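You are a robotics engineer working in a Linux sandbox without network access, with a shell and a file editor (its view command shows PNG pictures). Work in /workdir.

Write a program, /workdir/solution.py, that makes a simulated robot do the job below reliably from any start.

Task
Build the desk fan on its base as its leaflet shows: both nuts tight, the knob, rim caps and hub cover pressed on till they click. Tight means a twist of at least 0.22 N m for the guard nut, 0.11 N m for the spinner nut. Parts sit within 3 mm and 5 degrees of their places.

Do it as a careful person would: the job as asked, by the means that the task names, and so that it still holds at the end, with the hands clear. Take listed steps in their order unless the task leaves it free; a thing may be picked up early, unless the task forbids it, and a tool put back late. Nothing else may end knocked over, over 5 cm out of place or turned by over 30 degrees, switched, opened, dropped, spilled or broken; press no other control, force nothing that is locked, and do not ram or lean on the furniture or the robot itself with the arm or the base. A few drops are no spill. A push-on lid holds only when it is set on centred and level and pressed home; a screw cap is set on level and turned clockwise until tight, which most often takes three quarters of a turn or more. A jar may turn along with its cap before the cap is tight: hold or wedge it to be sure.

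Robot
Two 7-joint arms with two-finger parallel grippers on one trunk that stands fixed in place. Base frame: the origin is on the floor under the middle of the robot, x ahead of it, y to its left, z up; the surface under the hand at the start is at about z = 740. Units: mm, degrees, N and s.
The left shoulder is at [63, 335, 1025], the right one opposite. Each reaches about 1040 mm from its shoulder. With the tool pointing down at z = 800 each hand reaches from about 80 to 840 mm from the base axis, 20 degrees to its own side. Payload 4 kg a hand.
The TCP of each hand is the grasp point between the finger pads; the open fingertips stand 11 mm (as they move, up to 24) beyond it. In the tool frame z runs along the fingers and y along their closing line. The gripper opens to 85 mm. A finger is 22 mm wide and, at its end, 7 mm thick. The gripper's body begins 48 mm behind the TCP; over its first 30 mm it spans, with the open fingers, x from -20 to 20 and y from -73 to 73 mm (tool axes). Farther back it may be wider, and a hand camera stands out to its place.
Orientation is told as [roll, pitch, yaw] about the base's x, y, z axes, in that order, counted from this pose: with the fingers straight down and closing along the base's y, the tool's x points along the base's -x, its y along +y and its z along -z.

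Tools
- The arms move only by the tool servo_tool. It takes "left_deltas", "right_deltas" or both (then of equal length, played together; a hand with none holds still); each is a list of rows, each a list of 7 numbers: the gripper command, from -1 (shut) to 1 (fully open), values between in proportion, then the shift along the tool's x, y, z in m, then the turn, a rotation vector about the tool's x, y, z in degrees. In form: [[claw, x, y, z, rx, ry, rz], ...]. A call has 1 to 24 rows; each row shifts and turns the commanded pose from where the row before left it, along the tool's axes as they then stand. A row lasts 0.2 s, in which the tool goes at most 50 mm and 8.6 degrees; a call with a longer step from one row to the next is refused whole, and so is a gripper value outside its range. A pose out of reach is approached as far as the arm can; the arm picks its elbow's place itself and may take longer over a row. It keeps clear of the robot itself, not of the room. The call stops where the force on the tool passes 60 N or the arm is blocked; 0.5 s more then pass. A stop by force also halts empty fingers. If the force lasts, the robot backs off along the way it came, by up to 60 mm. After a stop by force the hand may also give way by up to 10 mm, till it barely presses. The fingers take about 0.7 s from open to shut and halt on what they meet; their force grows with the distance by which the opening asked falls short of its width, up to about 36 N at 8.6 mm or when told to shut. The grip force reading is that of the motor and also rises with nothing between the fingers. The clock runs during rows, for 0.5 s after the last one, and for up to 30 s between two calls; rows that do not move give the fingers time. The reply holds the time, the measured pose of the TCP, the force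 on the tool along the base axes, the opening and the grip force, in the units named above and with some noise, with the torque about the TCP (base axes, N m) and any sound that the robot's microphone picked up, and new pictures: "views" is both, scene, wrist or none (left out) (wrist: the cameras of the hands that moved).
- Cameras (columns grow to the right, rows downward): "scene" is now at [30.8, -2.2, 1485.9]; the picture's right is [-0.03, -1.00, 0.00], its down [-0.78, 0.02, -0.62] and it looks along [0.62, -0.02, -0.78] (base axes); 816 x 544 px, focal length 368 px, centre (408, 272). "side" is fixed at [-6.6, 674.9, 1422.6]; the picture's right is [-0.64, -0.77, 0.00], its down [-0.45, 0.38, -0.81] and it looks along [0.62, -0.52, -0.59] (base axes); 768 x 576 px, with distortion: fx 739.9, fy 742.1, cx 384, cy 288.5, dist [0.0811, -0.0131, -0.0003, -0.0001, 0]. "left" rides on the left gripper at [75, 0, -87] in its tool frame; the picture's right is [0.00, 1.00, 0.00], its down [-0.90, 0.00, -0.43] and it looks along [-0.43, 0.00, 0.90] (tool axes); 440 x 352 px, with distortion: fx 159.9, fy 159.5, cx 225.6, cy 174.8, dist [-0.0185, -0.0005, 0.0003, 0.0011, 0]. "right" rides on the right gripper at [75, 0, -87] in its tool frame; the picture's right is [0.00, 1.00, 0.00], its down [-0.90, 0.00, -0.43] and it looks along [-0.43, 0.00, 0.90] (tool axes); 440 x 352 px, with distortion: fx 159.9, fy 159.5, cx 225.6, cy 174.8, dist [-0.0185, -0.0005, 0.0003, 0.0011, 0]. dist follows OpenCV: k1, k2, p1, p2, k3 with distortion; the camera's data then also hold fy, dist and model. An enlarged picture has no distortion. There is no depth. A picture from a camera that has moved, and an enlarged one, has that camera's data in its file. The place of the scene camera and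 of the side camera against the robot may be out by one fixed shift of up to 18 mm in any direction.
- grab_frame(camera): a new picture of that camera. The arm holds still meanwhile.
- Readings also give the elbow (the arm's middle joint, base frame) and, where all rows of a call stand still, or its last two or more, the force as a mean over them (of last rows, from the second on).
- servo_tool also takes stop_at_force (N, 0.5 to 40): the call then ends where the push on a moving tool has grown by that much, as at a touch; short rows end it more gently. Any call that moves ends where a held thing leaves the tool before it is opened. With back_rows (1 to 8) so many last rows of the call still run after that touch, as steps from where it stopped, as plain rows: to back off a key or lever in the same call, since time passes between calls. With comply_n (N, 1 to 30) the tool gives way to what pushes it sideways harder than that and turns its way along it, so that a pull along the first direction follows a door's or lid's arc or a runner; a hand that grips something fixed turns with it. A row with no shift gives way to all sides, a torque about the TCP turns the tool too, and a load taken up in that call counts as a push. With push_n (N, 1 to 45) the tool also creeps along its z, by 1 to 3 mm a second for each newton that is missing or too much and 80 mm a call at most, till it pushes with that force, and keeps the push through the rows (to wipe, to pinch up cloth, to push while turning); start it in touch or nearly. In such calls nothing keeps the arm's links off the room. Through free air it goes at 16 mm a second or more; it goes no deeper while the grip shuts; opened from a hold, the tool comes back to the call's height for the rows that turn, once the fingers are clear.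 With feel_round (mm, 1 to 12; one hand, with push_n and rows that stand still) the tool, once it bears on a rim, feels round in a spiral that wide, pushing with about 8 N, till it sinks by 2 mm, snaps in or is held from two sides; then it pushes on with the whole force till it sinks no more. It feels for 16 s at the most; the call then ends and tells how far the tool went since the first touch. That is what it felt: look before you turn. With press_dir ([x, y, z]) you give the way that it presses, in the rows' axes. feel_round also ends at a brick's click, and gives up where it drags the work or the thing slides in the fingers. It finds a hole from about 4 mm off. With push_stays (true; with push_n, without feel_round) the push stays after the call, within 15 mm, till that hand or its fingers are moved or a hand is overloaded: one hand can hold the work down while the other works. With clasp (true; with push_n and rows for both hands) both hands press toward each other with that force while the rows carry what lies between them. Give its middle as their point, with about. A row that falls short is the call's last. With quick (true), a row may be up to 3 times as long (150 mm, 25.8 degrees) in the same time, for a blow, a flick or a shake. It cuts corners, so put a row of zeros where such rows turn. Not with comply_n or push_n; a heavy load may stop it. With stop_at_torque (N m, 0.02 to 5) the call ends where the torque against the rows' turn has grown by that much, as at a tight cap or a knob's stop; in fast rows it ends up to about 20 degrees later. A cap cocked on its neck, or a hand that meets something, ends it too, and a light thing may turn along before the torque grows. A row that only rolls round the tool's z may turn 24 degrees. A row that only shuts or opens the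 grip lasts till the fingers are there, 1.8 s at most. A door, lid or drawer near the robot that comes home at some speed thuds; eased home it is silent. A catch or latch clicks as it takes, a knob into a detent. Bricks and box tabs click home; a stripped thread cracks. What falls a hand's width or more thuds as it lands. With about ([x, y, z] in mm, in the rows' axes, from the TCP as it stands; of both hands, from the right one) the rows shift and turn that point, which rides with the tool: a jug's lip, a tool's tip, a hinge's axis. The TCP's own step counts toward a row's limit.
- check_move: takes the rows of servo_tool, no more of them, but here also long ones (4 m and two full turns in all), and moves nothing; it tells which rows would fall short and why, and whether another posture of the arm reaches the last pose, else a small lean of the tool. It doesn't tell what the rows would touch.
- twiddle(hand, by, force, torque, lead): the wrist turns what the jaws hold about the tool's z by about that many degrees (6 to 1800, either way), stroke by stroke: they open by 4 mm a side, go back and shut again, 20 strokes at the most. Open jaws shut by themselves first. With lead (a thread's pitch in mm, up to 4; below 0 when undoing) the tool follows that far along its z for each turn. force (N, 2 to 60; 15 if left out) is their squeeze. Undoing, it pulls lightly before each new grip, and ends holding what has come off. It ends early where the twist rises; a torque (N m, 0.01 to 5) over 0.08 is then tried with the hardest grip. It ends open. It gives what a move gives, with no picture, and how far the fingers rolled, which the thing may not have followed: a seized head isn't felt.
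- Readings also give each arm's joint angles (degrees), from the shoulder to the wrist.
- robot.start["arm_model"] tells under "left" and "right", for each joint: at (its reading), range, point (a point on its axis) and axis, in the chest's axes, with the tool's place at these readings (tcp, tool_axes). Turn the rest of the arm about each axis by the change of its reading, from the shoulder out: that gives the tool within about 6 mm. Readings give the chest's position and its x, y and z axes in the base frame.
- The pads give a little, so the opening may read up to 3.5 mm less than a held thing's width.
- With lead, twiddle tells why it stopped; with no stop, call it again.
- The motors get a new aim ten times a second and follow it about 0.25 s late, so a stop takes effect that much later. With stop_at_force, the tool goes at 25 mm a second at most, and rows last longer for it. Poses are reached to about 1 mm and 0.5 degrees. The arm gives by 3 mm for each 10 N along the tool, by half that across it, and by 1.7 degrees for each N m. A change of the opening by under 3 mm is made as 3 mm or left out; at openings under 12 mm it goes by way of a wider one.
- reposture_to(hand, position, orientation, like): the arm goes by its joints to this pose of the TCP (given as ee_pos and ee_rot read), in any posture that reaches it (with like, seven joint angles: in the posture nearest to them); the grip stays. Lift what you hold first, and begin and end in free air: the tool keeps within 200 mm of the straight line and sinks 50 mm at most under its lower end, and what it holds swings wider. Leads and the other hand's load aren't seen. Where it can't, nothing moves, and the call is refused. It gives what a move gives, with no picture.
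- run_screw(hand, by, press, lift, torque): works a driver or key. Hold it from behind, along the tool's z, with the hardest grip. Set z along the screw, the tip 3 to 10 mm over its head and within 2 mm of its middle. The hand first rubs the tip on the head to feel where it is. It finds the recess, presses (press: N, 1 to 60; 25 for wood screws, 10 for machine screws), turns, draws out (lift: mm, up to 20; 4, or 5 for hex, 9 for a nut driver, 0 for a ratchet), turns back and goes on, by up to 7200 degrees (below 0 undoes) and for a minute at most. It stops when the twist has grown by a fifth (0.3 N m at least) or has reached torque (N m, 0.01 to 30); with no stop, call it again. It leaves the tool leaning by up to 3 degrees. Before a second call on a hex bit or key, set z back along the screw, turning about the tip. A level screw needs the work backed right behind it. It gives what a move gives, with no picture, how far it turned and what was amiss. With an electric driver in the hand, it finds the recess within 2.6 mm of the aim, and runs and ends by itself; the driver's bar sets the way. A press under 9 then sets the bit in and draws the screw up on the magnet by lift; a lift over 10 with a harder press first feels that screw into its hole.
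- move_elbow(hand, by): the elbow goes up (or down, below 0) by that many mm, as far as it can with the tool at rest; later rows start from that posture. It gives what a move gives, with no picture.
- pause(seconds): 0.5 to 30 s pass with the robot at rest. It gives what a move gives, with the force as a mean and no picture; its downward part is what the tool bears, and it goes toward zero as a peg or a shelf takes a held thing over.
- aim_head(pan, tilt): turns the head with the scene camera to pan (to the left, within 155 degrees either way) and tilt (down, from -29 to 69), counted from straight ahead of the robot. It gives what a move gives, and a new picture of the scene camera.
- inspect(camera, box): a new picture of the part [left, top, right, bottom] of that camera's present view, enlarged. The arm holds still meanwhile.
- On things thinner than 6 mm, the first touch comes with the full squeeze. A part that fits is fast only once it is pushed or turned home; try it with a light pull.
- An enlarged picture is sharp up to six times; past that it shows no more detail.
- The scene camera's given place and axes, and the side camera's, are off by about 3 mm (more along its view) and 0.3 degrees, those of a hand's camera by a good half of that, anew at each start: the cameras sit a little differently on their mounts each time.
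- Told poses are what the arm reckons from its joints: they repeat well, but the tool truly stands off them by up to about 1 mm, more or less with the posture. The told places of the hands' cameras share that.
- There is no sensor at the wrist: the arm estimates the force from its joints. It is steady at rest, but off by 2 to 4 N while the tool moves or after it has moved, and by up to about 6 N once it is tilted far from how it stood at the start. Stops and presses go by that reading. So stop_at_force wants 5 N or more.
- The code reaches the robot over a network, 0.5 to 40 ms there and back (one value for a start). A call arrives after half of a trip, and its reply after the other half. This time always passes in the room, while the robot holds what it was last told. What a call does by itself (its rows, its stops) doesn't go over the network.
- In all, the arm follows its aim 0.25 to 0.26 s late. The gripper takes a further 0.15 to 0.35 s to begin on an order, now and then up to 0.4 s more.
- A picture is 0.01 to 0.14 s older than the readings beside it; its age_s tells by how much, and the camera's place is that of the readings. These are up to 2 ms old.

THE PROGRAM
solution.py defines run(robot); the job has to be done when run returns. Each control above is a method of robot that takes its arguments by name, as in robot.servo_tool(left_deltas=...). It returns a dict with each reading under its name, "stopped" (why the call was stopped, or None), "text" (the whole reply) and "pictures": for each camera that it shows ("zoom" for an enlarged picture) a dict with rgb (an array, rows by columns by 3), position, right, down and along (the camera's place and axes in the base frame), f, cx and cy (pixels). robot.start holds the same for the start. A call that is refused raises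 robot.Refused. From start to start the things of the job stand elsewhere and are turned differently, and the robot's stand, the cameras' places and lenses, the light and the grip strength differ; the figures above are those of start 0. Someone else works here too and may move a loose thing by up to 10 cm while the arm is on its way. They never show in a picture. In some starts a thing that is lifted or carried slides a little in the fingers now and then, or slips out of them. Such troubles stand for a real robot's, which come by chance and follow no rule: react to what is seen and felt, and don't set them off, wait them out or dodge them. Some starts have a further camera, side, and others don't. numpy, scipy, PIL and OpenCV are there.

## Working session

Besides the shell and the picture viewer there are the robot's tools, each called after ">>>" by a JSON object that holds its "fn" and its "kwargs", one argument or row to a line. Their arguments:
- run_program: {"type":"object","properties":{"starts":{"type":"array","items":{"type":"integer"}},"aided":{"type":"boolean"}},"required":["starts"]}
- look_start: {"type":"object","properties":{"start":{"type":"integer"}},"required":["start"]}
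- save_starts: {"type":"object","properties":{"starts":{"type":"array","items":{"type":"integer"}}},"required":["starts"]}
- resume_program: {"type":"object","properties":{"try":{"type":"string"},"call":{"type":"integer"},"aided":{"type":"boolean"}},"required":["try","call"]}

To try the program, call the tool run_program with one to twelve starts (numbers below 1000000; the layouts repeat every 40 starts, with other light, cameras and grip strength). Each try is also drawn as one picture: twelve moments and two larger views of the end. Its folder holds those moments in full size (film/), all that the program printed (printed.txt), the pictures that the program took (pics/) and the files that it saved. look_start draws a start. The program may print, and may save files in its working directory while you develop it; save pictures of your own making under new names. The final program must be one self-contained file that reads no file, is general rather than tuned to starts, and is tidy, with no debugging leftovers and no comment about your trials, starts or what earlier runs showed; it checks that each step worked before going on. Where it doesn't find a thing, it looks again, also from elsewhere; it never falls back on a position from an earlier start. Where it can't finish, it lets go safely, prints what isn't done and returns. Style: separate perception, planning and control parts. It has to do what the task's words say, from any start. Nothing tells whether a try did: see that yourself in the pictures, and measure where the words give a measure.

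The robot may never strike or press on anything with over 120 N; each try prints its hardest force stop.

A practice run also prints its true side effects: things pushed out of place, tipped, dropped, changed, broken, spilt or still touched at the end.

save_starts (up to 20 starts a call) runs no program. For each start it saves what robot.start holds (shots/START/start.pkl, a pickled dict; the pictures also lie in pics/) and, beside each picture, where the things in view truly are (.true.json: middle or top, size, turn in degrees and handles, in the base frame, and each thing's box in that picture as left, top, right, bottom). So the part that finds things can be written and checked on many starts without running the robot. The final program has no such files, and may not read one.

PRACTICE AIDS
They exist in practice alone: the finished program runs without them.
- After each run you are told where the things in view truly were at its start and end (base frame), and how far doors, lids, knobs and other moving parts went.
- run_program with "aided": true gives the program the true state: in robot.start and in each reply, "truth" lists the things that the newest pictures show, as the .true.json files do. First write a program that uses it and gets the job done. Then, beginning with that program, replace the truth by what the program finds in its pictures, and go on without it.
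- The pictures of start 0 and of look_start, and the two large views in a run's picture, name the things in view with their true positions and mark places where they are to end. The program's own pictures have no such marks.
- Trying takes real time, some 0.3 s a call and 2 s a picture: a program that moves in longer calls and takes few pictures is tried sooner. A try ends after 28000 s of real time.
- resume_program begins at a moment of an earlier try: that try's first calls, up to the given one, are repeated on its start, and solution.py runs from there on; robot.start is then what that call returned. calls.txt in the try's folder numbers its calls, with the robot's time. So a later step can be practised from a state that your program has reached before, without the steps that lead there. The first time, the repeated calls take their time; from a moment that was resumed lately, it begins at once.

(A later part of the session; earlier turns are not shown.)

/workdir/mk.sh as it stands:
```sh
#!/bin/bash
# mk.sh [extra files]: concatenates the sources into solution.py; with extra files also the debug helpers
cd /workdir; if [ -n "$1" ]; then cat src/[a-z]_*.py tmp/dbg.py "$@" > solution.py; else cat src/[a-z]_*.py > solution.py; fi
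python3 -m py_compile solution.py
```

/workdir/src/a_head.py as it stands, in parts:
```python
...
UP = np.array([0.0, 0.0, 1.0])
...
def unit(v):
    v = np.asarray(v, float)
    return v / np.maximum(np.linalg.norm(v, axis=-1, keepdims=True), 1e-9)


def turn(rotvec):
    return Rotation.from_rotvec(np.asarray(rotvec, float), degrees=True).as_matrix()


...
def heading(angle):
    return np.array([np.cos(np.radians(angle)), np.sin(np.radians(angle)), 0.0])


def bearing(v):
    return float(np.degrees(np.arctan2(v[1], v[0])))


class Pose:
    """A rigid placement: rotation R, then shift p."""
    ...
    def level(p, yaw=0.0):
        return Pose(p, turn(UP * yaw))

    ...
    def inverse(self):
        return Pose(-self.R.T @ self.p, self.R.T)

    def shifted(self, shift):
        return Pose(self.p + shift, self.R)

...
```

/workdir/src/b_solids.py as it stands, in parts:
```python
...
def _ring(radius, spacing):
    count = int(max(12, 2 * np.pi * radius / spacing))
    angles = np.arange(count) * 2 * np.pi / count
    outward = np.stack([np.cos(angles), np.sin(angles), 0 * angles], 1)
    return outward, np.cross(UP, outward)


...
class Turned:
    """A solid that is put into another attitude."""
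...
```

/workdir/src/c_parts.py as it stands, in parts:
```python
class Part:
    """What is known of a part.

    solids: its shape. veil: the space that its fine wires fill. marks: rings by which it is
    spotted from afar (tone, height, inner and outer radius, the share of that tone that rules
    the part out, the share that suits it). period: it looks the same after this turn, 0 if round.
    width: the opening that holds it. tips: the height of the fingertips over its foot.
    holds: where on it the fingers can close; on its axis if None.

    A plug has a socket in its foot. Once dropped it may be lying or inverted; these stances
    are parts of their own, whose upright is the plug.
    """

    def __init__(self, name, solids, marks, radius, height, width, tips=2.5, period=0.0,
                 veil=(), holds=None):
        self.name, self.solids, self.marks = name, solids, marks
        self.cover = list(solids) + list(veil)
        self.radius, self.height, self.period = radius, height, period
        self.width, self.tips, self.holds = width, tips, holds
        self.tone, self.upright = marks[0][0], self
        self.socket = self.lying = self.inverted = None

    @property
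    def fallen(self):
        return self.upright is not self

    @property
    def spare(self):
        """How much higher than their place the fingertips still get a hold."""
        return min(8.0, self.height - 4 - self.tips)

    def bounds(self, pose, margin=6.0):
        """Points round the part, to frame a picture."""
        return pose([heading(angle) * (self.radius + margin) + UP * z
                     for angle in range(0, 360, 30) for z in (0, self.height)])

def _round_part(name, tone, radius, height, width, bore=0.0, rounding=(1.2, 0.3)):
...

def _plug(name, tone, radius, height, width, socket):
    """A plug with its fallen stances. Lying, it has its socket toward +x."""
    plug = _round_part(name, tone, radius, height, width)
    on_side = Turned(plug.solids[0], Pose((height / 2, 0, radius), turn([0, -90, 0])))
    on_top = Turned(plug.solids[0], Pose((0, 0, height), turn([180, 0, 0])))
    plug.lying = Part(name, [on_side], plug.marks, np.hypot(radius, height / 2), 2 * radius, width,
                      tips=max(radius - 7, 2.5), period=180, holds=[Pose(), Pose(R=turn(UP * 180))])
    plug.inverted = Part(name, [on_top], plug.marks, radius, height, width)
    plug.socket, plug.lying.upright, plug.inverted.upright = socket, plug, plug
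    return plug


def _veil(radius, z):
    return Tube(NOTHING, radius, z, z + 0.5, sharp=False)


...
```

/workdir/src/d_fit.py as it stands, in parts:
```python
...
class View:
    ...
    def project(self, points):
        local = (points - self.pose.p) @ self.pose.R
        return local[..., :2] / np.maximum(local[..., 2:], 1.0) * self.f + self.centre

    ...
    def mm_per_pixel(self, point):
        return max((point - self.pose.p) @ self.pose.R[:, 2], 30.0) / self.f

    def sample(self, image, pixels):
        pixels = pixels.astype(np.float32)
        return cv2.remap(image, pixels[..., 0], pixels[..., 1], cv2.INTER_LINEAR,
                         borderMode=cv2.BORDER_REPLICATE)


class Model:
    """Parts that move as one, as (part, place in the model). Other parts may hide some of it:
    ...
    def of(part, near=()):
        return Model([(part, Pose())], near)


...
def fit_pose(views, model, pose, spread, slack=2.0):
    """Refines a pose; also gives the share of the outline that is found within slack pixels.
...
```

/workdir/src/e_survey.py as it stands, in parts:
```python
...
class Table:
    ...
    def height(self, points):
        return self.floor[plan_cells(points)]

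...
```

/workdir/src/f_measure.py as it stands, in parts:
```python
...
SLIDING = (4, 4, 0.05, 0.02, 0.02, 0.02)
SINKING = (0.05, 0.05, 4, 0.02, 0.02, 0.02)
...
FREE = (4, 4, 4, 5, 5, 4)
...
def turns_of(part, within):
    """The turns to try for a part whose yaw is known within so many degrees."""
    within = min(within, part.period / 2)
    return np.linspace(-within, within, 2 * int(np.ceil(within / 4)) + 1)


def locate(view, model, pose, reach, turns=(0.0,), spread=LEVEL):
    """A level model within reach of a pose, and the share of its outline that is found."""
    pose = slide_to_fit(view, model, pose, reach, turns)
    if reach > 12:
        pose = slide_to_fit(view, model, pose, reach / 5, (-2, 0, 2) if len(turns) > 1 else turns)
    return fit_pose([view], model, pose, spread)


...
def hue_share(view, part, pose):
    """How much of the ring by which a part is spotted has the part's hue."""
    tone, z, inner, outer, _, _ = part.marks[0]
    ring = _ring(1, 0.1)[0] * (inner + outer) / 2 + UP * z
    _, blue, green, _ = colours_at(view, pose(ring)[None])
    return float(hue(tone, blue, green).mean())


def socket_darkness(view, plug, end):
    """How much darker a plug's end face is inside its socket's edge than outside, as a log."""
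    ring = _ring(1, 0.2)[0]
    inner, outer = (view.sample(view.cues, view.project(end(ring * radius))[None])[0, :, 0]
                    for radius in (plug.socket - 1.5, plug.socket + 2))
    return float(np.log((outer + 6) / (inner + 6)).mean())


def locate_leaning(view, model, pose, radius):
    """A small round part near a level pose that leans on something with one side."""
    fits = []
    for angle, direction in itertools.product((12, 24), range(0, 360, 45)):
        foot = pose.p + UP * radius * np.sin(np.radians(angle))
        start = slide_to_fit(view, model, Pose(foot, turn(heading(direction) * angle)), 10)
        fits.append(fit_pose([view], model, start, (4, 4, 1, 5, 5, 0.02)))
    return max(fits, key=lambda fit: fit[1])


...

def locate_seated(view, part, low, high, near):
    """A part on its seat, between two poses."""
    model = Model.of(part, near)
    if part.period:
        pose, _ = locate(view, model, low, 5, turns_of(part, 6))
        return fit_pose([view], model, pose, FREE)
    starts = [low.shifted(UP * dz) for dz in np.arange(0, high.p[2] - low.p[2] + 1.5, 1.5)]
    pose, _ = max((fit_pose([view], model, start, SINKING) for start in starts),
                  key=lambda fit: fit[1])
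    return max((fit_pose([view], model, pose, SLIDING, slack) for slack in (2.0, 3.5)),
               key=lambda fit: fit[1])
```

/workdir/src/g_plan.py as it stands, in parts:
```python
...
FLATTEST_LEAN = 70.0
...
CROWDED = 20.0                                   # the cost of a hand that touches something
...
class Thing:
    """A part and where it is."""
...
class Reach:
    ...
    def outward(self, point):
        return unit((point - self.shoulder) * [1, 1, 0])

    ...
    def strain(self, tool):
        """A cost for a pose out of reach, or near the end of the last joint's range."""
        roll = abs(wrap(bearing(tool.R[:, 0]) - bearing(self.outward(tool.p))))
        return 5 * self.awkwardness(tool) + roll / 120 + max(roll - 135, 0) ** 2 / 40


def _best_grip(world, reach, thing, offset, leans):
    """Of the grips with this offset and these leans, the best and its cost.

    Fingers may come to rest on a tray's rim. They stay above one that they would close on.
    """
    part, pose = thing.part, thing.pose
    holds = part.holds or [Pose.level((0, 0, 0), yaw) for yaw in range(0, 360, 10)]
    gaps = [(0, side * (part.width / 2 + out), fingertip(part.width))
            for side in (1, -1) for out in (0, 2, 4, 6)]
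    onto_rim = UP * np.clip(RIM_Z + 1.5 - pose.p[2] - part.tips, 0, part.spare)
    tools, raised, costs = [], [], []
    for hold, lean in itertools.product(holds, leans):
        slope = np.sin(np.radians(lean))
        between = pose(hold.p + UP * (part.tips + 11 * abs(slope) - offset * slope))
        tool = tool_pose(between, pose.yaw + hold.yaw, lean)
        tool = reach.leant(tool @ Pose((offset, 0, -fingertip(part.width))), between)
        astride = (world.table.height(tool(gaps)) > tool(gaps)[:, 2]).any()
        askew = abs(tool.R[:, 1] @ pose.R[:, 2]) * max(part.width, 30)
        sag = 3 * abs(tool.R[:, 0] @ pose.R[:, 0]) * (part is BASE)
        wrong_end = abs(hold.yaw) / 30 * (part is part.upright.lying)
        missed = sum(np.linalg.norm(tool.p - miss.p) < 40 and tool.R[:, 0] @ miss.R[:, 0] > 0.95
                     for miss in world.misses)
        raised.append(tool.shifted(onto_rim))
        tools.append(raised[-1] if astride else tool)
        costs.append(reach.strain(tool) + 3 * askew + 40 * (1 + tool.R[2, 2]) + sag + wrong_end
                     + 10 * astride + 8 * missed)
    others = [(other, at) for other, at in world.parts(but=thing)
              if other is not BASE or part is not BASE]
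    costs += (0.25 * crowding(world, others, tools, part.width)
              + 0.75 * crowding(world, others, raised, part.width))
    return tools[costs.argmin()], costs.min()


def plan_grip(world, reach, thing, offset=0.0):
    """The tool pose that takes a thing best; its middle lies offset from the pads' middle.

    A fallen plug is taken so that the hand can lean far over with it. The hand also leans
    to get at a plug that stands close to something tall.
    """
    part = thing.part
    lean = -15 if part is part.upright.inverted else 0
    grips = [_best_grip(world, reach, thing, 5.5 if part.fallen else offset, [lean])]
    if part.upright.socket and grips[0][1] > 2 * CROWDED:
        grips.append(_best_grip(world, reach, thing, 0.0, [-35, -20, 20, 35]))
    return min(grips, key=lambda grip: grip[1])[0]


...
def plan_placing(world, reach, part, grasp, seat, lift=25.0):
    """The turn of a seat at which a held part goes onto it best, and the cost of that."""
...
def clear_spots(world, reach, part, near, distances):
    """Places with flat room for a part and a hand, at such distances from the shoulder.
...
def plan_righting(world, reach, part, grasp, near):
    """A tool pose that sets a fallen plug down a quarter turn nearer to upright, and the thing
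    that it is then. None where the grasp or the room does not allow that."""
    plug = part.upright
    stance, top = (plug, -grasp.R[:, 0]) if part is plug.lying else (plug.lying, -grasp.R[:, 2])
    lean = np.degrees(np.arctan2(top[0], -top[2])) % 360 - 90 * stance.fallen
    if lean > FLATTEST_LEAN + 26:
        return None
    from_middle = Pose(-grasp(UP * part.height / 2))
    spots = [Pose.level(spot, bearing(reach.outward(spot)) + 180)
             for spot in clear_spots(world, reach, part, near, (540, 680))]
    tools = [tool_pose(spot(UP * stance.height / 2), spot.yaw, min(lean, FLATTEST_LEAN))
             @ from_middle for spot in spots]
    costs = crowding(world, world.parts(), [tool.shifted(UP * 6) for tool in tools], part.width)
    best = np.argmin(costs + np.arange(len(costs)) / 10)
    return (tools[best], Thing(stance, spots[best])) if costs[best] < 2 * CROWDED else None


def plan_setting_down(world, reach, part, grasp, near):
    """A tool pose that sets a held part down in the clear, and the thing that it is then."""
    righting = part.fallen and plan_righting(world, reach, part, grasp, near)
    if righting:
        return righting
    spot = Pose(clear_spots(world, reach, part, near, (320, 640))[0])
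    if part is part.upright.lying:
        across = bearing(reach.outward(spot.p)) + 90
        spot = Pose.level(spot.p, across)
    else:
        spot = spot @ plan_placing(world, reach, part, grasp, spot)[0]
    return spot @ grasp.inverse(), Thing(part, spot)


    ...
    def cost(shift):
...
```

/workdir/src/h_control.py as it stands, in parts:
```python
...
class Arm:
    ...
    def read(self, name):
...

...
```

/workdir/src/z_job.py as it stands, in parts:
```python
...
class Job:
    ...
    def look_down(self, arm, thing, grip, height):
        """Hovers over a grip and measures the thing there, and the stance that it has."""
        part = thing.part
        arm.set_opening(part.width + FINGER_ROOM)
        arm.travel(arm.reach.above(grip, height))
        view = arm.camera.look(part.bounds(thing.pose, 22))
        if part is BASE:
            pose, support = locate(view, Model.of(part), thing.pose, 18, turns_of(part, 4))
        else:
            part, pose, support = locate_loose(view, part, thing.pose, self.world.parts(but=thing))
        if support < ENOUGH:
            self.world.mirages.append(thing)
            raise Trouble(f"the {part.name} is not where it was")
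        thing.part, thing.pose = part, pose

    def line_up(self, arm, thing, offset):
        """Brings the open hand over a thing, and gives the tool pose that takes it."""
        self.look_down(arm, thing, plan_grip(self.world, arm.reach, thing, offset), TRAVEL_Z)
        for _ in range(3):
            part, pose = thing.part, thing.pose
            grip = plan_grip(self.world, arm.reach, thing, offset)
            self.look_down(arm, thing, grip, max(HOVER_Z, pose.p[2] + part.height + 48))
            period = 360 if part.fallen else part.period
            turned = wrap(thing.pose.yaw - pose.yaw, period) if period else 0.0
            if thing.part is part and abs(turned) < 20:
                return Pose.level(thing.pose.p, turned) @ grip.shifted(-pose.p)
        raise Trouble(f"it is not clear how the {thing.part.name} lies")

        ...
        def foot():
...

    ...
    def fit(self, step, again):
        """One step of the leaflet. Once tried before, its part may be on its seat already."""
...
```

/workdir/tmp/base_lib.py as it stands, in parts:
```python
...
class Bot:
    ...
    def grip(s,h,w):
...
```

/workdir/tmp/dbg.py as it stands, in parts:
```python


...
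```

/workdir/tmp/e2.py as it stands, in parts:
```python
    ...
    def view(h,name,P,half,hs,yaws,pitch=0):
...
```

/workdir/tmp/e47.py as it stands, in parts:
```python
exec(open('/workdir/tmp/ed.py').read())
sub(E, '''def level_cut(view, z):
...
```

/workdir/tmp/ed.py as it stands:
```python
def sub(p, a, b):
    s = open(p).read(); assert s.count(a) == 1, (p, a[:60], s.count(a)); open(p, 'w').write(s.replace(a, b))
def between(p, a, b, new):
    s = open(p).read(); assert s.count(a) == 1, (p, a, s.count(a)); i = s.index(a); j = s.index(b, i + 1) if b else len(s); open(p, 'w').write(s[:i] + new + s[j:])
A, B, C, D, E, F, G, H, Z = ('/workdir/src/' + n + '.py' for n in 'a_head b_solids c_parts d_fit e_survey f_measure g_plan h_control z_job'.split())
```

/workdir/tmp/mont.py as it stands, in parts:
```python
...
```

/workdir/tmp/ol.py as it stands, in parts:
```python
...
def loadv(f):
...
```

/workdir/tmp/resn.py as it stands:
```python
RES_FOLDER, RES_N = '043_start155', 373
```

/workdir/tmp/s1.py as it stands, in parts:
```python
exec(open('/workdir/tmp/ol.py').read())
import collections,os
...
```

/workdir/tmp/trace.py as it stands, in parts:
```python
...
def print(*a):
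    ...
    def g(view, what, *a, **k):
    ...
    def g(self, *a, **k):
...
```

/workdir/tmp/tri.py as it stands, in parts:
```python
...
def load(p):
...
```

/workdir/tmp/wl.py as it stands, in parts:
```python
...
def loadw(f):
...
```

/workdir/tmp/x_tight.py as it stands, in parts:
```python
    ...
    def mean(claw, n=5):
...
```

```bash
cd /workdir && sed -n '/>>> Trouble: the left arm was stopped/,$p' runs/051_start249/trace.txt | grep "loose_rim\|>>>\|lowered\|gripped\|loose \[" | sed 's/ cpu .*//; s/  */ /g; s/\[ /[/g; s/_locate//' | cut -c1-150 | head -60; grep -B8 ">>> Trouble: the left arm was stopped" runs/051_start249/trace.txt | sed 's/ cpu .*//; s/  */ /g' | cut -c1-190
```

```text
[751.0 #349] >>> Trouble: the left arm was stopped: stopped in row 8 (left hand): the held thing left the tool; the commanded pose is now the measured
[756.6 #355] loose [('hub cover', [600.0, -346.0]), ('rim cap', [560.0, 66.0])]
[779.5 #365] o081_loose_rim_cap_lying [565.5 67.2 740. ] yaw -71.5 tilt 0.0 s 0.78 moved [5.5 1.2 -0. ] 
[785.1 #368] o082_loose_rim_cap_lying [565.8 67.9 740. ] yaw -71.9 tilt 0.0 s 0.89 moved [0.3 0.7 -0. ] 
[790.6 #370] lowered left touch True at [0.7 0.8 7.1] F [3.4 -0.5 -0.6] foot 
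[793.8 #373] >>> Trouble: the fingers did not get the rim cap.
[806.0 #382] loose [('hub cover', [600.0, -346.0]), ('rim cap', [564.0, 66.0])]
[828.1 #392] o089_loose_rim_cap_lying [569.5 67.9 740. ] yaw -71.9 tilt 0.0 s 0.75 moved [5.5 1.9 -0. ] 
[833.8 #395] o090_loose_rim_cap_lying [569.7 68.8 740. ] yaw 108.0 tilt 0.0 s 0.85 moved [0.2 0.9 -0. ] 
[845.2 #400] o091_loose_rim_cap_lying [569.7 68.5 740. ] yaw 107.8 tilt 0.0 s 0.96 moved [0.1 -0.3 -0. ] 
[850.5 #402] lowered left touch True at [0.2 -0. 7.3] F [2.9 -0.1 -0.2] foot 
[853.9 #405] >>> Trouble: the fingers did not get the rim cap.
[864.9 #412] loose [('hub cover', [600.0, -346.0]), ('rim cap', [564.0, 64.0])]
[887.0 #422] o098_loose_rim_cap_lying [569.2 66.4 740. ] yaw -72.4 tilt 0.0 s 0.75 moved [5.2 2.4 -0. ] 
[892.5 #425] o099_loose_rim_cap_lying [569.8 67. 740. ] yaw -72.5 tilt 0.0 s 0.91 moved [0.6 0.6 -0. ] 
[898.0 #427] lowered left touch True at [-0.1 -0.3 7.6] F [0.2 -2.1 -0.1] foot 
[901.3 #430] >>> Trouble: the fingers did not get the rim cap.
[911.7 #437] loose [('hub cover', [600.0, -346.0]), ('rim cap', [570.0, 66.0])]
[933.5 #447] o106_loose_rim_cap_lying [574.2 67.3 740. ] yaw -72.3 tilt 0.0 s 0.73 moved [4.2 1.3 -0. ] 
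[939.0 #450] o107_loose_rim_cap_lying [574.7 68. 740. ] yaw 107.8 tilt 0.0 s 0.84 moved [0.5 0.7 -0. ] 
[950.4 #455] o108_loose_rim_cap_lying [574.4 68.1 740. ] yaw 107.9 tilt 0.0 s 0.99 moved [-0.3 0.1 -0. ] 
[955.8 #457] lowered left touch True at [0. 0.2 7.7] F [3.2 -0.6 1.2] foot 
[958.9 #460] >>> Trouble: the fingers did not get the rim cap.
[969.9 #467] loose [('hub cover', [600.0, -346.0]), ('rim cap', [568.0, 64.0])]
[990.8 #477] o115_loose_rim_cap_lying [573.8 66.1 740. ] yaw -72.6 tilt 0.0 s 0.62 moved [5.8 2.1 -0. ] 
[996.7 #480] o116_loose_rim_cap_lying [574. 67.5 740. ] yaw 107.8 tilt 0.0 s 0.87 moved [0.2 1.4 -0. ] 
[1008.0 #485] o117_loose_rim_cap_lying [573.9 67.1 740. ] yaw 107.8 tilt 0.0 s 0.96 moved [-0.1 -0.4 0. ] 
[1013.4 #487] lowered left touch True at [-0.1 -0.1 7.4] F [2.4 -0.8 -0.5] foot 
[1016.8 #490] >>> Trouble: the fingers did not get the rim cap.
[1030.3 #498] loose [('hub cover', [600.0, -346.0]), ('rim cap', [570.0, 66.0])]
[1053.7 #509] o124_loose_rim_cap_lying [575.8 66.7 740. ] yaw -72.6 tilt 0.0 s 0.73 moved [5.8 0.7 -0. ] 
[1059.2 #512] o125_loose_rim_cap_lying [576.2 67.1 740. ] yaw 107.4 tilt 0.0 s 0.88 moved [0.3 0.4 -0. ] 
[1060.4 #514] o126_loose_rim_cap_lying [576.4 66.6 740. ] yaw -72.5 tilt 0.0 s 0.87 moved [0.2 -0.6 -0. ] 
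[1061.6 #516] o127_loose_rim_cap_lying [576.3 66.9 740. ] yaw 107.3 tilt 0.0 s 0.91 moved [-0.1 0.4 -0. ] 
[1061.6 #516] >>> Trouble: it is not clear how the rim cap lies.
[1071.2 #523] loose [('hub cover', [600.0, -346.0]), ('rim cap', [570.0, 64.0])]
[1093.9 #533] o134_loose_rim_cap_lying [575.9 66.6 740. ] yaw -73.1 tilt 0.0 s 0.75 moved [5.9 2.6 -0. ] 
[1099.4 #536] o135_loose_rim_cap_lying [576.1 67.1 740. ] yaw 107.4 tilt 0.0 s 0.87 moved [0.3 0.6 -0. ] 
[1100.6 #538] o136_loose_rim_cap_lying [576.3 66.7 740. ] yaw -72.6 tilt 0.0 s 0.89 moved [0.2 -0.4 -0. ] 
[1101.8 #540] o137_loose_rim_cap_lying [576.2 67.2 740. ] yaw 107.3 tilt 0.0 s 0.90 moved [-0.1 0.4 -0. ] 
[1101.8 #540] >>> Trouble: it is not clear how the rim cap lies.
[1101.8 #540] >>> Not done: rim cap, hub cover.
[ 732.1 #338] take left rim cap 
[ 735.5 #341] o073_locate_loose_rim_cap [600.5 273.9 744. ] yaw 2.4 tilt 0.0 s 0.94 moved [ 2.5 3.9 -0. ] 
[ 739.1 #343] o074_locate_loose_rim_cap [601.2 273.8 744. ] yaw 3.3 tilt 0.0 s 0.98 moved [ 0.7 -0.2 0. ] 
[ 744.4 #345] lowered left touch False at [0.6 0.2 0.1] F [ 1.7 1.9 -0.8] foot 
[ 745.5 #346] gripped [597.2 274.1 771.2] [ 0.2 0.3 172.3] w 14.7 wrist 2 grasp [ 3.8 -0. 27.2]
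[ 747.4 #347] put_on left rim cap
[ 751.0 #349] servo_tool left stopped in row 8 (left hand): the held thing left the tool; the commanded pose is now the thud | p [434.3 29.3 984.2] F [ 1.6 0. -1.3] w 0.0
[ 751.0 #349] MOVE FAILED left [433.2 28.3 985. ] [ 1.1 1. -0.8] [ 27. 27. -18. 84. 9. 70. -0.] w 0.0
[ 751.0 #349] >>> Trouble: the left arm was stopped: stopped in row 8 (left hand): the held thing left the tool; the commanded pose is now the measured one.
```

```bash
cd /workdir && python3 tmp/mont.py tmp/m.png 3 1.0 runs/051_start249/o081_*.jpg runs/051_start249/o082_*.jpg runs/051_start249/o091_*.jpg runs/051_start249/o125_*.jpg runs/051_start249/o126_*.jpg runs/051_start249/o127_*.jpg; grep -n "set_down\|gripped\|take" runs/051_start249/trace.txt | tail -8 | cut -c1-150; python3 - <<'EOF'
import pickle
r=pickle.load(open('/workdir/tmp/s1.pkl','rb'))
print(sorted(r['pegged guard'],key=lambda x:(x[1]<0.7,x[0]))[:4])
print([x for x in r['spinner nut'] if x[1]<0.7]); print(sorted([x for x in r['domed guard'] if x[1]>0.5],key=lambda x:x[1])[:5])
EOF
```

```text
234:[ 745.5 #346]    gripped [597.2 274.1 771.2] [  0.2   0.3 172.3] w 14.7 wrist 2 grasp [ 3.8 -0.  27.2]
250:[ 772.8 #362] take left rim cap 
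269:[ 822.0 #389] take left rim cap 
287:[ 880.9 #419] take left rim cap 
304:[ 927.4 #444] take left rim cap 
322:[ 985.2 #474] take left rim cap 
342:[1047.8 #506] take left rim cap 
359:[1087.8 #530] take left rim cap 
[(0.47, 0.87, '033_start19/o031_locate_seated_pegged_guard.pkl'), (0.49, 0.91, '033_start21/o046_locate_seated_pegged_guard.pkl'), (0.59, 0.93, '040_start72/o021_locate_seated_pegged_guard.pkl'), (0.62, 0.88, '045_start160/o028_locate_seated_pegged_guard.pkl')]
[(0.0, 0.1, '040_start54/o044_locate_seated_spinner_nut.pkl'), (0.0, 0.14, '043_start127/o044_locate_seated_spinner_nut.pkl'), (0.9, 0.19, '045_start160/o061_locate_seated_spinner_nut.pkl'), (0.91, 0.16, '045_start160/o069_locate_seated_spinner_nut.pkl')]
[(1.0, 0.69, '045_start166/o053_locate_seated_domed_guard.pkl'), (1.0, 0.7, '043_start143/o054_locate_seated_domed_guard.pkl'), (1.0, 0.7, '046_start181/o057_locate_seated_domed_guard.pkl'), (1.0, 0.71, '033_start23/o068_locate_seated_domed_guard.pkl'), (1.0, 0.71, '045_start171/o060_locate_seated_domed_guard.pkl')]
```

View /workdir/tmp/m.png

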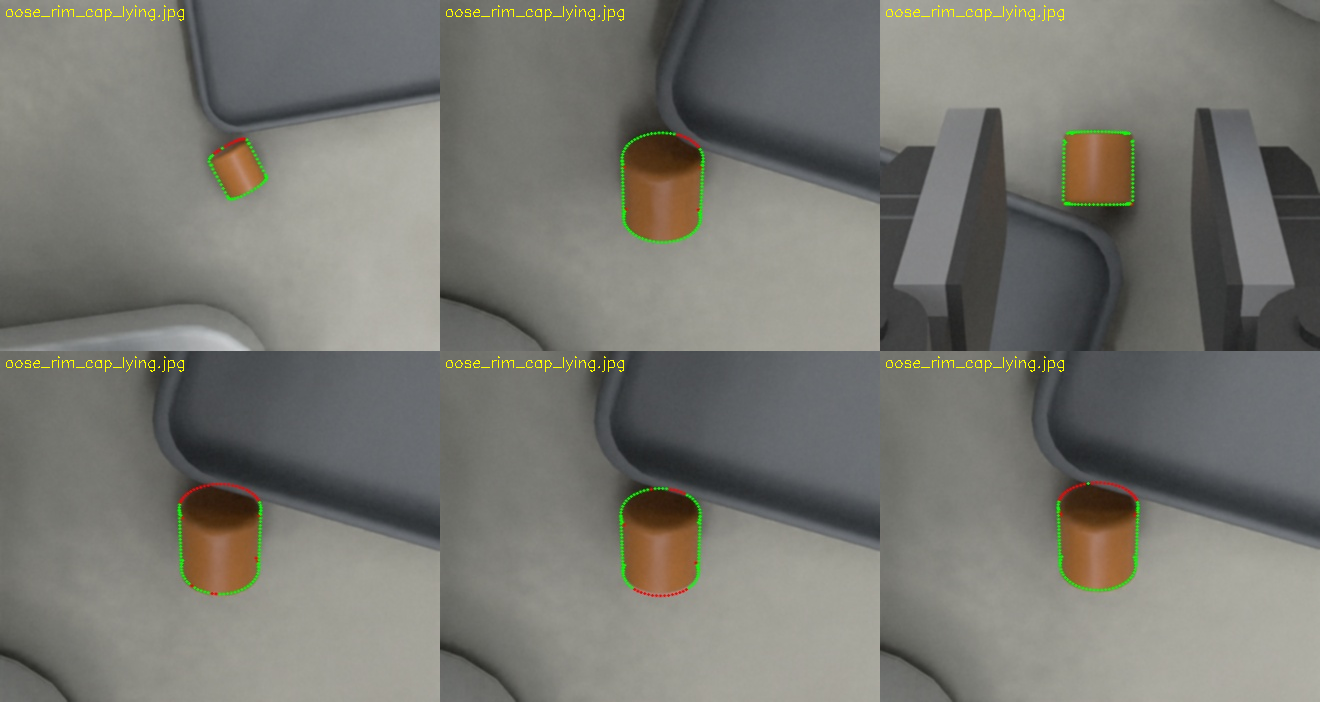

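```bash
cd /workdir && cat > tmp/e48.py <<'EOF'
exec(open('/workdir/tmp/ed.py').read())
between(F, '''def locate_seated(view, part, low, high, near):''', None, '''def locate_seated(view, part, low, high, near):
    """A part on its seat, between two poses.

    A round part's outline is like those of the parts under it, so its hue has to show as well.
    """
    model = Model.of(part, near)
    if part.period:
        pose, _ = locate(view, model, low, 5, turns_of(part, 6))
        return fit_pose([view], model, pose, FREE)
    starts = [low.shifted(UP * dz) for dz in np.arange(0, high.p[2] - low.p[2] + 1.5, 1.5)]
    pose, _ = max((fit_pose([view], model, start, SINKING) for start in starts),
                  key=lambda fit: fit[1])
    pose, support = max((fit_pose([view], model, pose, SLIDING, slack) for slack in (2.0, 3.5)),
                        key=lambda fit: fit[1])
    return pose, min(support, hue_share(view, part, pose))
''')
sub(C, '''    @property
    def spare(self):
        """How much higher than their place the fingertips still get a hold."""
        return min(8.0, self.height - 4 - self.tips)

''', '')
sub(C, '''    width: the opening that holds it. tips: the height of the fingertips over its foot.
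    holds: where on it the fingers can close; on its axis if None.
''', '''    width: the opening that holds it. tips: the height of the fingertips over its foot.
    spare: how much higher they still get a hold. holds: where on it the fingers can close;
    on its axis if None.
''')
sub(C, '''        self.width, self.tips, self.holds = width, tips, holds
''', '''        self.width, self.tips, self.holds = width, tips, holds
        self.spare = min(8.0, height - 4 - tips)
''')
between(C, '''def _plug(name, tone, radius, height, width, socket):''', '''    plug.inverted = Part(''', '''def _plug(name, tone, radius, height, width, socket):
    """A plug with its fallen stances.

    Lying, it has its socket toward +x and is held with the fingertips under its axis.
    If it is as long as it is wide, it can then be held by its ends too.
    """
    plug = _round_part(name, tone, radius, height, width)
    on_side = Turned(plug.solids[0], Pose((height / 2, 0, radius), turn([0, -90, 0])))
    on_top = Turned(plug.solids[0], Pose((0, 0, height), turn([180, 0, 0])))
    ways = (0, 180, 90, -90) if abs(height - width) < 1 else (0, 180)
    plug.lying = Part(name, [on_side], plug.marks, np.hypot(radius, height / 2), 2 * radius, width,
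                      tips=max(radius - 7, 2.5), period=180,
                      holds=[Pose(R=turn(UP * way)) for way in ways])
    plug.lying.spare = radius - 1.5 - plug.lying.tips
''')
sub(G, '''def _best_grip(world, reach, thing, offset, leans):
    """Of the grips with this offset and these leans, the best and its cost.
''', '''def _best_grip(world, reach, thing, styles):
    """Of the grips in these styles, as (offset, lean), the best and its cost.
''')
sub(G, 'for hold, lean in itertools.product(holds, leans):', 'for hold, (offset, lean) in itertools.product(holds, styles):')
sub(G, '''        wrong_end = abs(hold.yaw) / 30 * (part is part.upright.lying)
''', '''        wrong_way = 6 * (part is part.upright.lying and hold is not holds[0])
''')
sub(G, '''        costs.append(reach.strain(tool) + 3 * askew + 40 * (1 + tool.R[2, 2]) + sag + wrong_end
                     + 10 * astride + 8 * missed)
''', '''        costs.append(reach.strain(tool) + 3 * askew + 40 * (1 + tool.R[2, 2]) + sag + wrong_way
                     + max(offset - 6, 0) + 10 * astride + 12 * missed)
''')
between(G, '''    part = thing.part
    lean = -15 if part is part.upright.inverted else 0''', '''    return min(grips, key=lambda grip: grip[1])[0]''', '''    plug = thing.part.upright
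    styles = {plug.lying: [(5.5, 0), (10, 0)], plug.inverted: [(5.5, -15)], plug: [(offset, 0)]}
    grips = [_best_grip(world, reach, thing, styles[thing.part])]
    if plug.socket and grips[0][1] > 2 * CROWDED:
        grips.append(_best_grip(world, reach, thing, [(0, lean) for lean in (-35, -20, 20, 35)]))
''')
sub(G, '    if lean > FLATTEST_LEAN + 26:\n', '    if lean > FLATTEST_LEAN + 26 or abs(top[1]) > 0.5:\n')
between(G, '''    spot = Pose(clear_spots(world, reach, part, near, (320, 640))[0])''', '''    return spot @ grasp.inverse(), Thing(part, spot)''', '''    point = clear_spots(world, reach, part, near, (320, 640))[0]
    across = Pose.level(point, bearing(reach.outward(point)) + 90)
    spot = across @ plan_placing(world, reach, part, grasp, across)[0]
''')
EOF
python3 tmp/e48.py && ./mk.sh tmp/trace.py && cat > tmp/s2.py <<'EOF'
exec(open('/workdir/tmp/ol.py').read())
rows=[];ims=[]
def stats(view,plug,end):
    ring=_ring(1,0.2)[0]
    inner,outer=(view.sample(view.cues,view.project(end(ring*r))[None])[0,:,0] for r in (plug.socket-1.5,plug.socket+2))
    q=np.log((outer+6)/(inner+6)); return q.mean(),np.median(q),np.percentile(q,25)
for f in sorted(glob.glob('/workdir/runs/0[345]*_start*/o*_locate_loose_*lying.pkl')):
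    try: d=loadv(f)
    except Exception as e: continue
    v,plug,ly=d['view'],d['part'].upright,d['fit']
    if d['support']<0.6: continue
    for way in (ly, ly@Pose(R=turn(UP*180))):
        end=way@Pose((plug.height/2,0,plug.radius),turn([0,90,0])); c=unit(v.pose.p-end.p)@end.R[:,2]
        if c>0.25:
            s=np.array([stats(v,plug,end@Pose(UP*o)) for o in (-1.25,-0.5,0.25)]).max(0)
            px=v.project(end.p); r=int(plug.radius*1.7/v.mm_per_pixel(end.p))
            crop=cv2.resize(cv2.getRectSubPix(v.picture['rgb'],(2*r,2*r),tuple(map(float,px))),(100,100))[...,::-1].copy()
            crop=np.clip(crop*1.5,0,255).astype(np.uint8)
            cv2.putText(crop,'%.2f %.2f'%(s[0],s[2]),(2,12),0,0.42,(0,255,255),1); cv2.putText(crop,'c%.2f'%c,(2,96),0,0.42,(0,255,255),1)
            rows.append((s[0],s[1],s[2],c,f[14:])); ims.append(crop)
o=np.argsort([r[0] for r in rows]); ims=[ims[i] for i in o]
while len(ims)%12: ims.append(np.zeros((100,100,3),np.uint8))
cv2.imwrite('/workdir/tmp/m.png',np.vstack([np.hstack(ims[i:i+12]) for i in range(0,len(ims),12)])); print(len(rows))
EOF
python3 tmp/s2.py
```

```text
34
```

View /workdir/tmp/m.png

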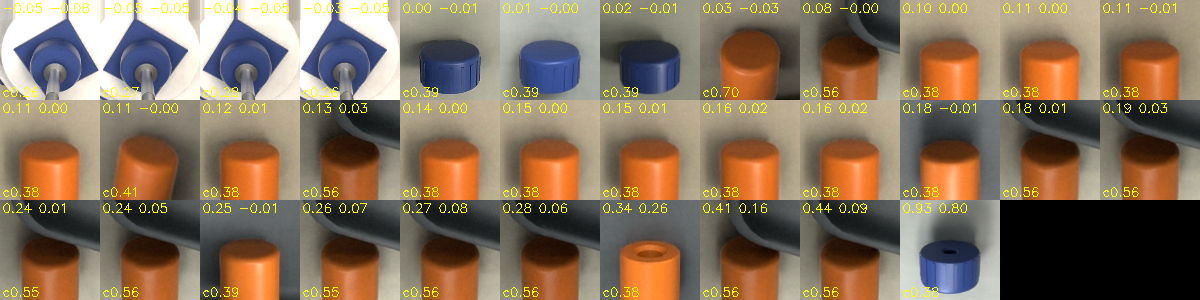

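```bash
cd /workdir && cat > tmp/s3.py <<'EOF'
exec(open('/workdir/tmp/ol.py').read())
def new(view,plug,end,arc=25,out=1.7):
    ring=np.array([[heading(side+a) for a in np.linspace(-arc,arc,7)] for side in (90,-90)])
    inner,outer=(view.sample(view.cues,view.project(end(ring*r)))[...,0] for r in (plug.socket-1.5,plug.socket+out))
    return float(np.log((outer+6)/(inner+6)).mean(1).min())
L=[];U=[]
for f in sorted(glob.glob('/workdir/runs/0[345]*_start*/o*_locate_loose_*.pkl')):
    if not any(k in f for k in ('knob','cap','spinner','hub')): continue
    if not ('lying' in f or 'inverted' in f or hash(f)%6==0): continue
    try: d=loadv(f)
    except Exception as e: continue
    v,plug,ly=d['view'],d['part'].upright,d['fit']
    if d['support']<0.6: continue
    if 'lying' in f:
        for way in (ly, ly@Pose(R=turn(UP*180))):
            end=way@Pose((plug.height/2,0,plug.radius),turn([0,90,0])); c=unit(v.pose.p-end.p)@end.R[:,2]
            if c>0.25: L.append([max(g(v,plug,end@Pose(UP*o)) for o in (-1.25,-0.5,0.25)) for g in (socket_darkness,new)])
    else:
        top=ly@Pose(UP*plug.height); U.append(('inverted' in f,plug.name,socket_darkness(v,plug,top),new(v,plug,top),f[14:27]))
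np.set_printoptions(precision=2)
L=np.array(L); print(L[np.argsort(L[:,0])].T)
print('inverted',[(u[1][:4],round(u[2],2),round(u[3],2)) for u in U if u[0]])
a=np.array([u[2:4] for u in U if not u[0]]); print('upright',len(a),np.sort(a[:,0])[-6:],np.sort(a[:,1])[-6:])
EOF
python3 tmp/s3.py
```

```text
[[-0.05 -0.05 -0.04 -0.03  0.    0.01  0.02  0.03  0.08  0.1   0.11  0.11  0.11  0.11  0.12  0.13  0.14  0.15  0.15  0.16  0.16  0.18  0.18  0.19  0.24  0.24  0.25  0.26  0.27  0.28  0.34  0.41
   0.44  0.93]
 [-0.11 -0.1  -0.09 -0.05 -0.01  0.   -0.02  0.01 -0.06 -0.01  0.02 -0.    0.    0.01  0.02  0.    0.02  0.03  0.02  0.02  0.04  0.02  0.03  0.   -0.03 -0.03  0.08  0.05  0.07 -0.02  0.28  0.22
   0.13  0.97]]
inverted [('knob', 1.12, 0.99), ('knob', 1.38, 1.02), ('knob', 1.07, 1.04), ('knob', 1.13, 0.79), ('knob', 0.21, -0.02), ('rim ', 0.94, 0.86), ('rim ', 1.09, 0.91)]
upright 161 [0.03 0.03 0.03 0.04 0.04 0.04] [0.01 0.01 0.01 0.01 0.02 0.02]
```

```bash
cd /workdir && cat > tmp/e49.py <<'EOF'
exec(open('/workdir/tmp/ed.py').read())
between(F, 'def socket_darkness(view, plug, end):', 'def locate_leaning(', '''def socket_darkness(view, plug, end):
    """How much darker a plug's end face is inside its socket's edge than outside, as a log.

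    It is taken at both ends of the face's level diameter, which a slanting view leaves whole.
    """
    arcs = np.array([[heading(side + a) for a in range(-18, 19, 6)] for side in (90, -90)])
    inner, outer = (view.sample(view.cues, view.project(end(arcs * radius)))[..., 0]
                    for radius in (plug.socket - 1.5, plug.socket + 1.5))
    return float(np.log((outer + 6) / (inner + 6)).mean(1).min())


''')
sub(Z, '''        for _ in range(3):
            part, pose = thing.part, thing.pose
''', '''        for last in (False, False, True):
            part, pose = thing.part, thing.pose
''')
sub(Z, "period = 360 if part.fallen else part.period", "period = 360 if part.fallen and not last else part.period")
EOF
python3 tmp/e49.py && python3 tmp/s3.py | head -3; ./mk.sh tmp/trace.py; cat tmp/inject.py tmp/salt.py tmp/res.py; grep -n STATE runs/051_start249/trace.txt | tail -12 | head -5
```

```text
[[-0.1  -0.09 -0.08 -0.06 -0.06 -0.05 -0.05 -0.03 -0.03 -0.01 -0.01 -0.01 -0.01 -0.    0.    0.    0.    0.    0.    0.01  0.01  0.01  0.02  0.02  0.02  0.03  0.03  0.03  0.06  0.08  0.09  0.2
   0.28  0.97]
 [-0.11 -0.1  -0.09 -0.06 -0.03 -0.05 -0.03  0.   -0.02 -0.02 -0.01 -0.   -0.01  0.05  0.02  0.02  0.    0.    0.02  0.02  0.02  0.01  0.02  0.    0.03  0.01  0.04  0.03  0.08  0.07  0.13  0.22

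# ---- emulated slips (development only)
_I = dict(rows=None, done=set(), rng=None, chance=0.3)
_take0 = Job.take
def _take(self, arm, thing, *a):
    _take0(self, arm, thing, *a)
    if _I['rng'] is None: _I['rng'] = np.random.default_rng(int(abs(self.link.robot.start['left_ee_pos'][0]) * 10) + SALT)
    key = (len(self.steps), thing.part is BASE); _I['rows'] = None
    if key not in _I['done'] and thing.part is not BASE:
        _I['done'].add(key); u, n = _I['rng'].random(), int(_I['rng'].integers(4, 34))
        if u < _I['chance']: _I['rows'] = n
Job.take = _take
_play1 = Arm.play
def _play2(self, rows, **o):
    if not self.held or _I['rows'] is None or o: return _play1(self, rows, **o)
    if len(rows) <= _I['rows']:
        _I['rows'] -= len(rows); return _play1(self, rows, **o)
    n, _I['rows'] = _I['rows'], None
    rows = [list(r) for r in rows[:n + 3]]
    for r in rows[n:]: r[0] = min(1.0, (self.held.width + 25) / 42.5 - 1)
    _play1(self, rows + [[rows[-1][0], 0, 0, 0, 0, 0, 0]] * 2 + self.still(2))
    print(f'DROPPED {self.held.name} at {self.pose.p.round()}')
    return 'the held thing left the tool (emulated)'
Arm.play = _play2
SALT = 7

def run(robot):
    job = resumed_job(robot, RES_FOLDER, RES_N)
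    try:
        while job.steps:
            job.clicks_before, job.presses = job.link.clicks, 0
            job.persist(lambda again: job.fit(job.steps[0], again))
            print(f"Fitted the {job.steps.pop(0).part.name}.")
    except Trouble:
        print("Not done")
    job.free_hands()
166:[ 602.4 #255]    STATE 255
186:[ 647.4 #282]    STATE 282
209:[ 692.9 #312]    STATE 312
229:[ 732.1 #338]    STATE 338
239:[ 751.0 #349]    STATE 349
```

```bash
cd /workdir && echo "RES_FOLDER, RES_N = '051_start249', 349" > tmp/resn.py && ./mk.sh tmp/trace.py tmp/resn.py tmp/res.py
```

```text
(no output)
```

>>> {"fn": "resume_program", "kwargs": {
  "try": "051_start249",
  "call": 349,
  "aided": true
}}

```text
start 249: the program ran to its end; ended at 1098 s after 177 calls; force stops 0; side effects: none; picture: runs/052_start249/film.png
truly, at the start (base frame, mm): desk fan base middle [741.0, -37.0, 818.0], turned -92.0 degrees; pegged fan guard middle [732.0, 187.0, 770.0], turned -91.0 degrees; fan propeller middle [647.0, -220.0, 757.0], turned -94.0 degrees; domed fan guard middle [735.0, -375.0, 767.0], turned -94.0 degrees; guard nut middle [789.0, 326.0, 750.0], turned -91.0 degrees; spinner nut middle [719.0, 327.0, 751.0], turned -91.0 degrees; rim cap middle [601.0, 274.0, 751.0], turned -91.0 degrees; rim cap middle [600.0, 224.0, 751.0], turned -91.0 degrees; rim cap middle [600.0, 174.0, 751.0], turned -91.0 degrees; rim cap middle [599.0, 124.0, 751.0], turned -91.0 degrees; hub cover middle [601.0, -343.0, 752.0], turned -120.0 degrees; fan speed knob middle [557.0, 446.0, 748.0], turned 80.0 degrees; fan blade tray middle [697.0, -301.0, 745.0], turned -94.0 degrees; fan nuts tray middle [703.0, 228.0, 745.0], turned -91.0 degrees
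truly, at the end (base frame, mm): desk fan base middle [468.0, -37.0, 818.0], turned -92.0 degrees; pegged fan guard middle [499.0, -38.0, 866.0], turned -91.0 degrees; fan propeller middle [500.0, -45.0, 874.0], turned -75.0 degrees; domed fan guard middle [498.0, -38.0, 899.0], turned -91.0 degrees; guard nut middle [499.0, -38.0, 851.0], turned -140.0 degrees; spinner nut middle [499.0, -38.0, 895.0], turned -135.0 degrees; rim cap middle [566.0, 63.0, 747.0], turned -3.0 degrees; rim cap middle [564.0, 24.0, 890.0], turned -41.0 degrees; rim cap middle [561.0, -103.0, 890.0], turned -129.0 degrees; rim cap middle [434.0, -100.0, 890.0], turned 160.0 degrees; hub cover middle [601.0, -343.0, 752.0], turned -120.0 degrees; fan speed knob middle [394.0, -35.0, 776.0], turned 22.0 degrees; stock card middle [190.0, -667.0, 851.0], turned -176.0 degrees
Trouble: no rim cap is in sight.
Trouble: the fingers met something on their way to the rim cap.
Trouble: the fingers met something on their way to the rim cap.
Trouble: the fingers met something on their way to the rim cap.
Trouble: the fingers did not get the rim cap.
Trouble: the fingers met something on their way to the rim cap.
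Trouble: the fingers met something on their way to the rim cap.
Trouble: the fingers met something on their way to the rim cap.
Not done
```

```bash
cd /workdir && grep "loose_rim\|>>>\|lowered\|gripped\|STATE\|touch " runs/052_start249/trace.txt | sed 's/ cpu .*//; s/  */ /g; s/\[ /[/g; s/_locate//' | cut -c1-150 | head -34; cat tmp/wl.py; cat > tmp/p1.py <<'EOF'
exec(open('/workdir/tmp/wl.py').read())
import sys
f=sorted(glob.glob('/workdir/runs/052_start249/state_*.pkl.gz'),key=lambda s:int(s.split('_')[-1].split('.')[0]))[1]
r=loadw(f); w=r[0] if isinstance(r,tuple) else r
for y in range(90,54,-2): print(y,''.join({740:'.',751:'#',744:'o'}.get(int(w.table.height(np.array([x,y,0.]))),'?') for x in range(540,610,2)))
EOF
python3 tmp/p1.py
```

```text
[751.0 #349] STATE 349
[751.0 #349] >>> Trouble: no rim cap is in sight.
[751.0 #349] STATE 349
[779.7 #365] o007_loose_rim_cap_lying [565.5 67. 740. ] yaw -71.6 tilt 0.0 s 0.78 moved [5.5 1. -0. ] err [-0.5 -1. 2. ] TRUETILT 90 yaw -89.6
[785.5 #368] o008_loose_rim_cap_lying [565.9 68. 740. ] yaw -72.1 tilt 0.0 s 0.93 moved [0.4 1.1 -0. ] err [-0.1 0. 2. ] TRUETILT 90 yaw 89.9
[790.9 #370] servo_tool left touch | p [564. 76.2 776.2] F [2.2 0. -0.6] w 26.0
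[791.8 #371] lowered left touch False at [2.3 0.2 6.6] F [2.6 1.7 8.4] foot 
[791.8 #371] >>> Trouble: the fingers met something on their way to the rim cap.
[791.8 #371] STATE 371
[824.3 #388] o015_loose_rim_cap_lying [565.3 66.7 740. ] yaw -71.9 tilt 0.0 s 0.66 moved [5.3 0.7 -0. ] err [-0.7 -1.3 2. ] TRUETILT 90 yaw -89.9
[833.3 #391] o016_loose_rim_cap_lying [565.8 68. 740. ] yaw -72.2 tilt 0.0 s 0.99 moved [0.4 1.3 -0. ] err [-0.2 -0. 2. ] TRUETILT 90 yaw 89.8
[838.7 #393] servo_tool left touch | p [562.3 82.4 776.2] F [2.9 -1.2 0. ] w 26.0
[839.9 #394] servo_tool left touch | p [562.3 82.4 776.2] F [4.6 -1.2 1.3] w 26.0
[839.9 #394] lowered left touch True at [0.8 0.9 7.2] F [4.6 -1.2 1.3] foot 
[840.8 #395] >>> Trouble: the fingers met something on their way to the rim cap.
[840.8 #395] STATE 395
[877.1 #414] o023_loose_rim_cap_lying [565.7 66.5 740. ] yaw -72.5 tilt 0.0 s 0.60 moved [5.7 0.5 -0. ] err [-0.3 -1.5 2. ] TRUETILT 90 yaw 89.5
[883.0 #417] o024_loose_rim_cap_lying [565.9 67.7 740. ] yaw -72.2 tilt 0.0 s 0.90 moved [0.2 1.3 -0. ] err [-0.1 -0.3 2. ] TRUETILT 90 yaw 89.8
[888.5 #419] servo_tool left touch | p [563.3 76.1 776.7] F [1.7 -2.1 0.5] w 26.0
[889.4 #420] lowered left touch False at [3.3 1. 5.8] F [2.7 0.8 9.1] foot 
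[889.4 #420] >>> Trouble: the fingers met something on their way to the rim cap.
[889.4 #420] STATE 420
[923.0 #437] o031_loose_rim_cap_lying [565.6 67.3 740. ] yaw -71.9 tilt 0.0 s 0.84 moved [5.6 1.3 -0. ] err [-0.4 -0.7 2. ] TRUETILT 90 yaw -89.9
[930.1 #440] o032_loose_rim_cap_lying [566.1 67.7 740. ] yaw -71.8 tilt 0.0 s 0.97 moved [0.5 0.4 0. ] err [0.1 -0.3 2. ] TRUETILT 90 yaw -89.8
[935.3 #442] lowered left touch False at [-0.3 -0. 0.3] F [-0.6 -2.9 2.3] foot 
[937.8 #444] >>> Trouble: the fingers did not get the rim cap.
[937.8 #444] STATE 444
[971.4 #461] o039_loose_rim_cap_lying [564.7 62.1 740. ] yaw -92.7 tilt 0.0 s 0.91 moved [4.7 2.1 -0. ] err [-1.3 -0.9 1. ] TRUETILT 90 yaw -89.7
[975.0 #463] o040_loose_rim_cap_lying [565.2 62.8 740. ] yaw 87.1 tilt 0.0 s 0.78 moved [0.4 0.7 -0. ] err [-0.8 -0.2 1. ] TRUETILT 90 yaw -89.9
[976.6 #465] o041_loose_rim_cap_lying [565.3 62.2 740. ] yaw 87.1 tilt 0.0 s 0.79 moved [0.1 -0.5 -0. ] err [-0.7 -0.8 1. ] TRUETILT 90 yaw -89.9
[982.0 #467] servo_tool left touch | p [565.9 70.7 776.6] F [2.7 -0.3 -0.1] w 26.0
[982.9 #468] lowered left touch False at [2.4 -0.3 6.7] F [1.6 -0.3 8.1] foot 
[982.9 #468] >>> Trouble: the fingers met something on their way to the rim cap.
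[982.9 #468] STATE 468
"""offline world loader for state dumps"""
exec(open('/workdir/tmp/ol.py').read())
import gzip
def loadw(f):
    st=pickle.load(gzip.open(f,'rb')); w=World(); P=lambda t: None if t is None else Pose(*t)
    w.fan=P(st['fan']); w.built=[(PARTS[q],P(l)) for q,l in st['built']]; w.loose=[Thing(PARTS[q],P(l)) for q,l in st['loose']]
    w.table=Table.__new__(Table); vars(w.table).update(st['table'])
    reaches=[Reach(st['start']['arm_model'][s],np.array(st['start']['chest position'])) for s in ('left','right')]
    return w,reaches,st
def describe(tool,thing):
    part=thing.part; y,t=yaw_and_tilt(tool)
    tips=[tool([0,s*part.width/2,fingertip(part.width)])[2]-thing.pose.p[2] for s in (1,-1)]
    return f"yaw {y:.0f} lean {np.linalg.norm(t):.0f} tips {tips[0]:.1f},{tips[1]:.1f} of {part.height}"
90 ........##ooooooooooooooooooooooooo
88 ........##ooooooooooooooooooooooooo
86 ........##ooooooooooooooooooooooooo
84 ........##ooooooooooooooooooooooooo
82 ........###########################
80 ........###########################
78 ...................................
76 ...................................
74 ...................................
72 ...................................
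70 ...................................
68 ...................................
66 ...................................
64 ...................................
62 ...................................
60 ...................................
58 ...................................
56 ...................................
```

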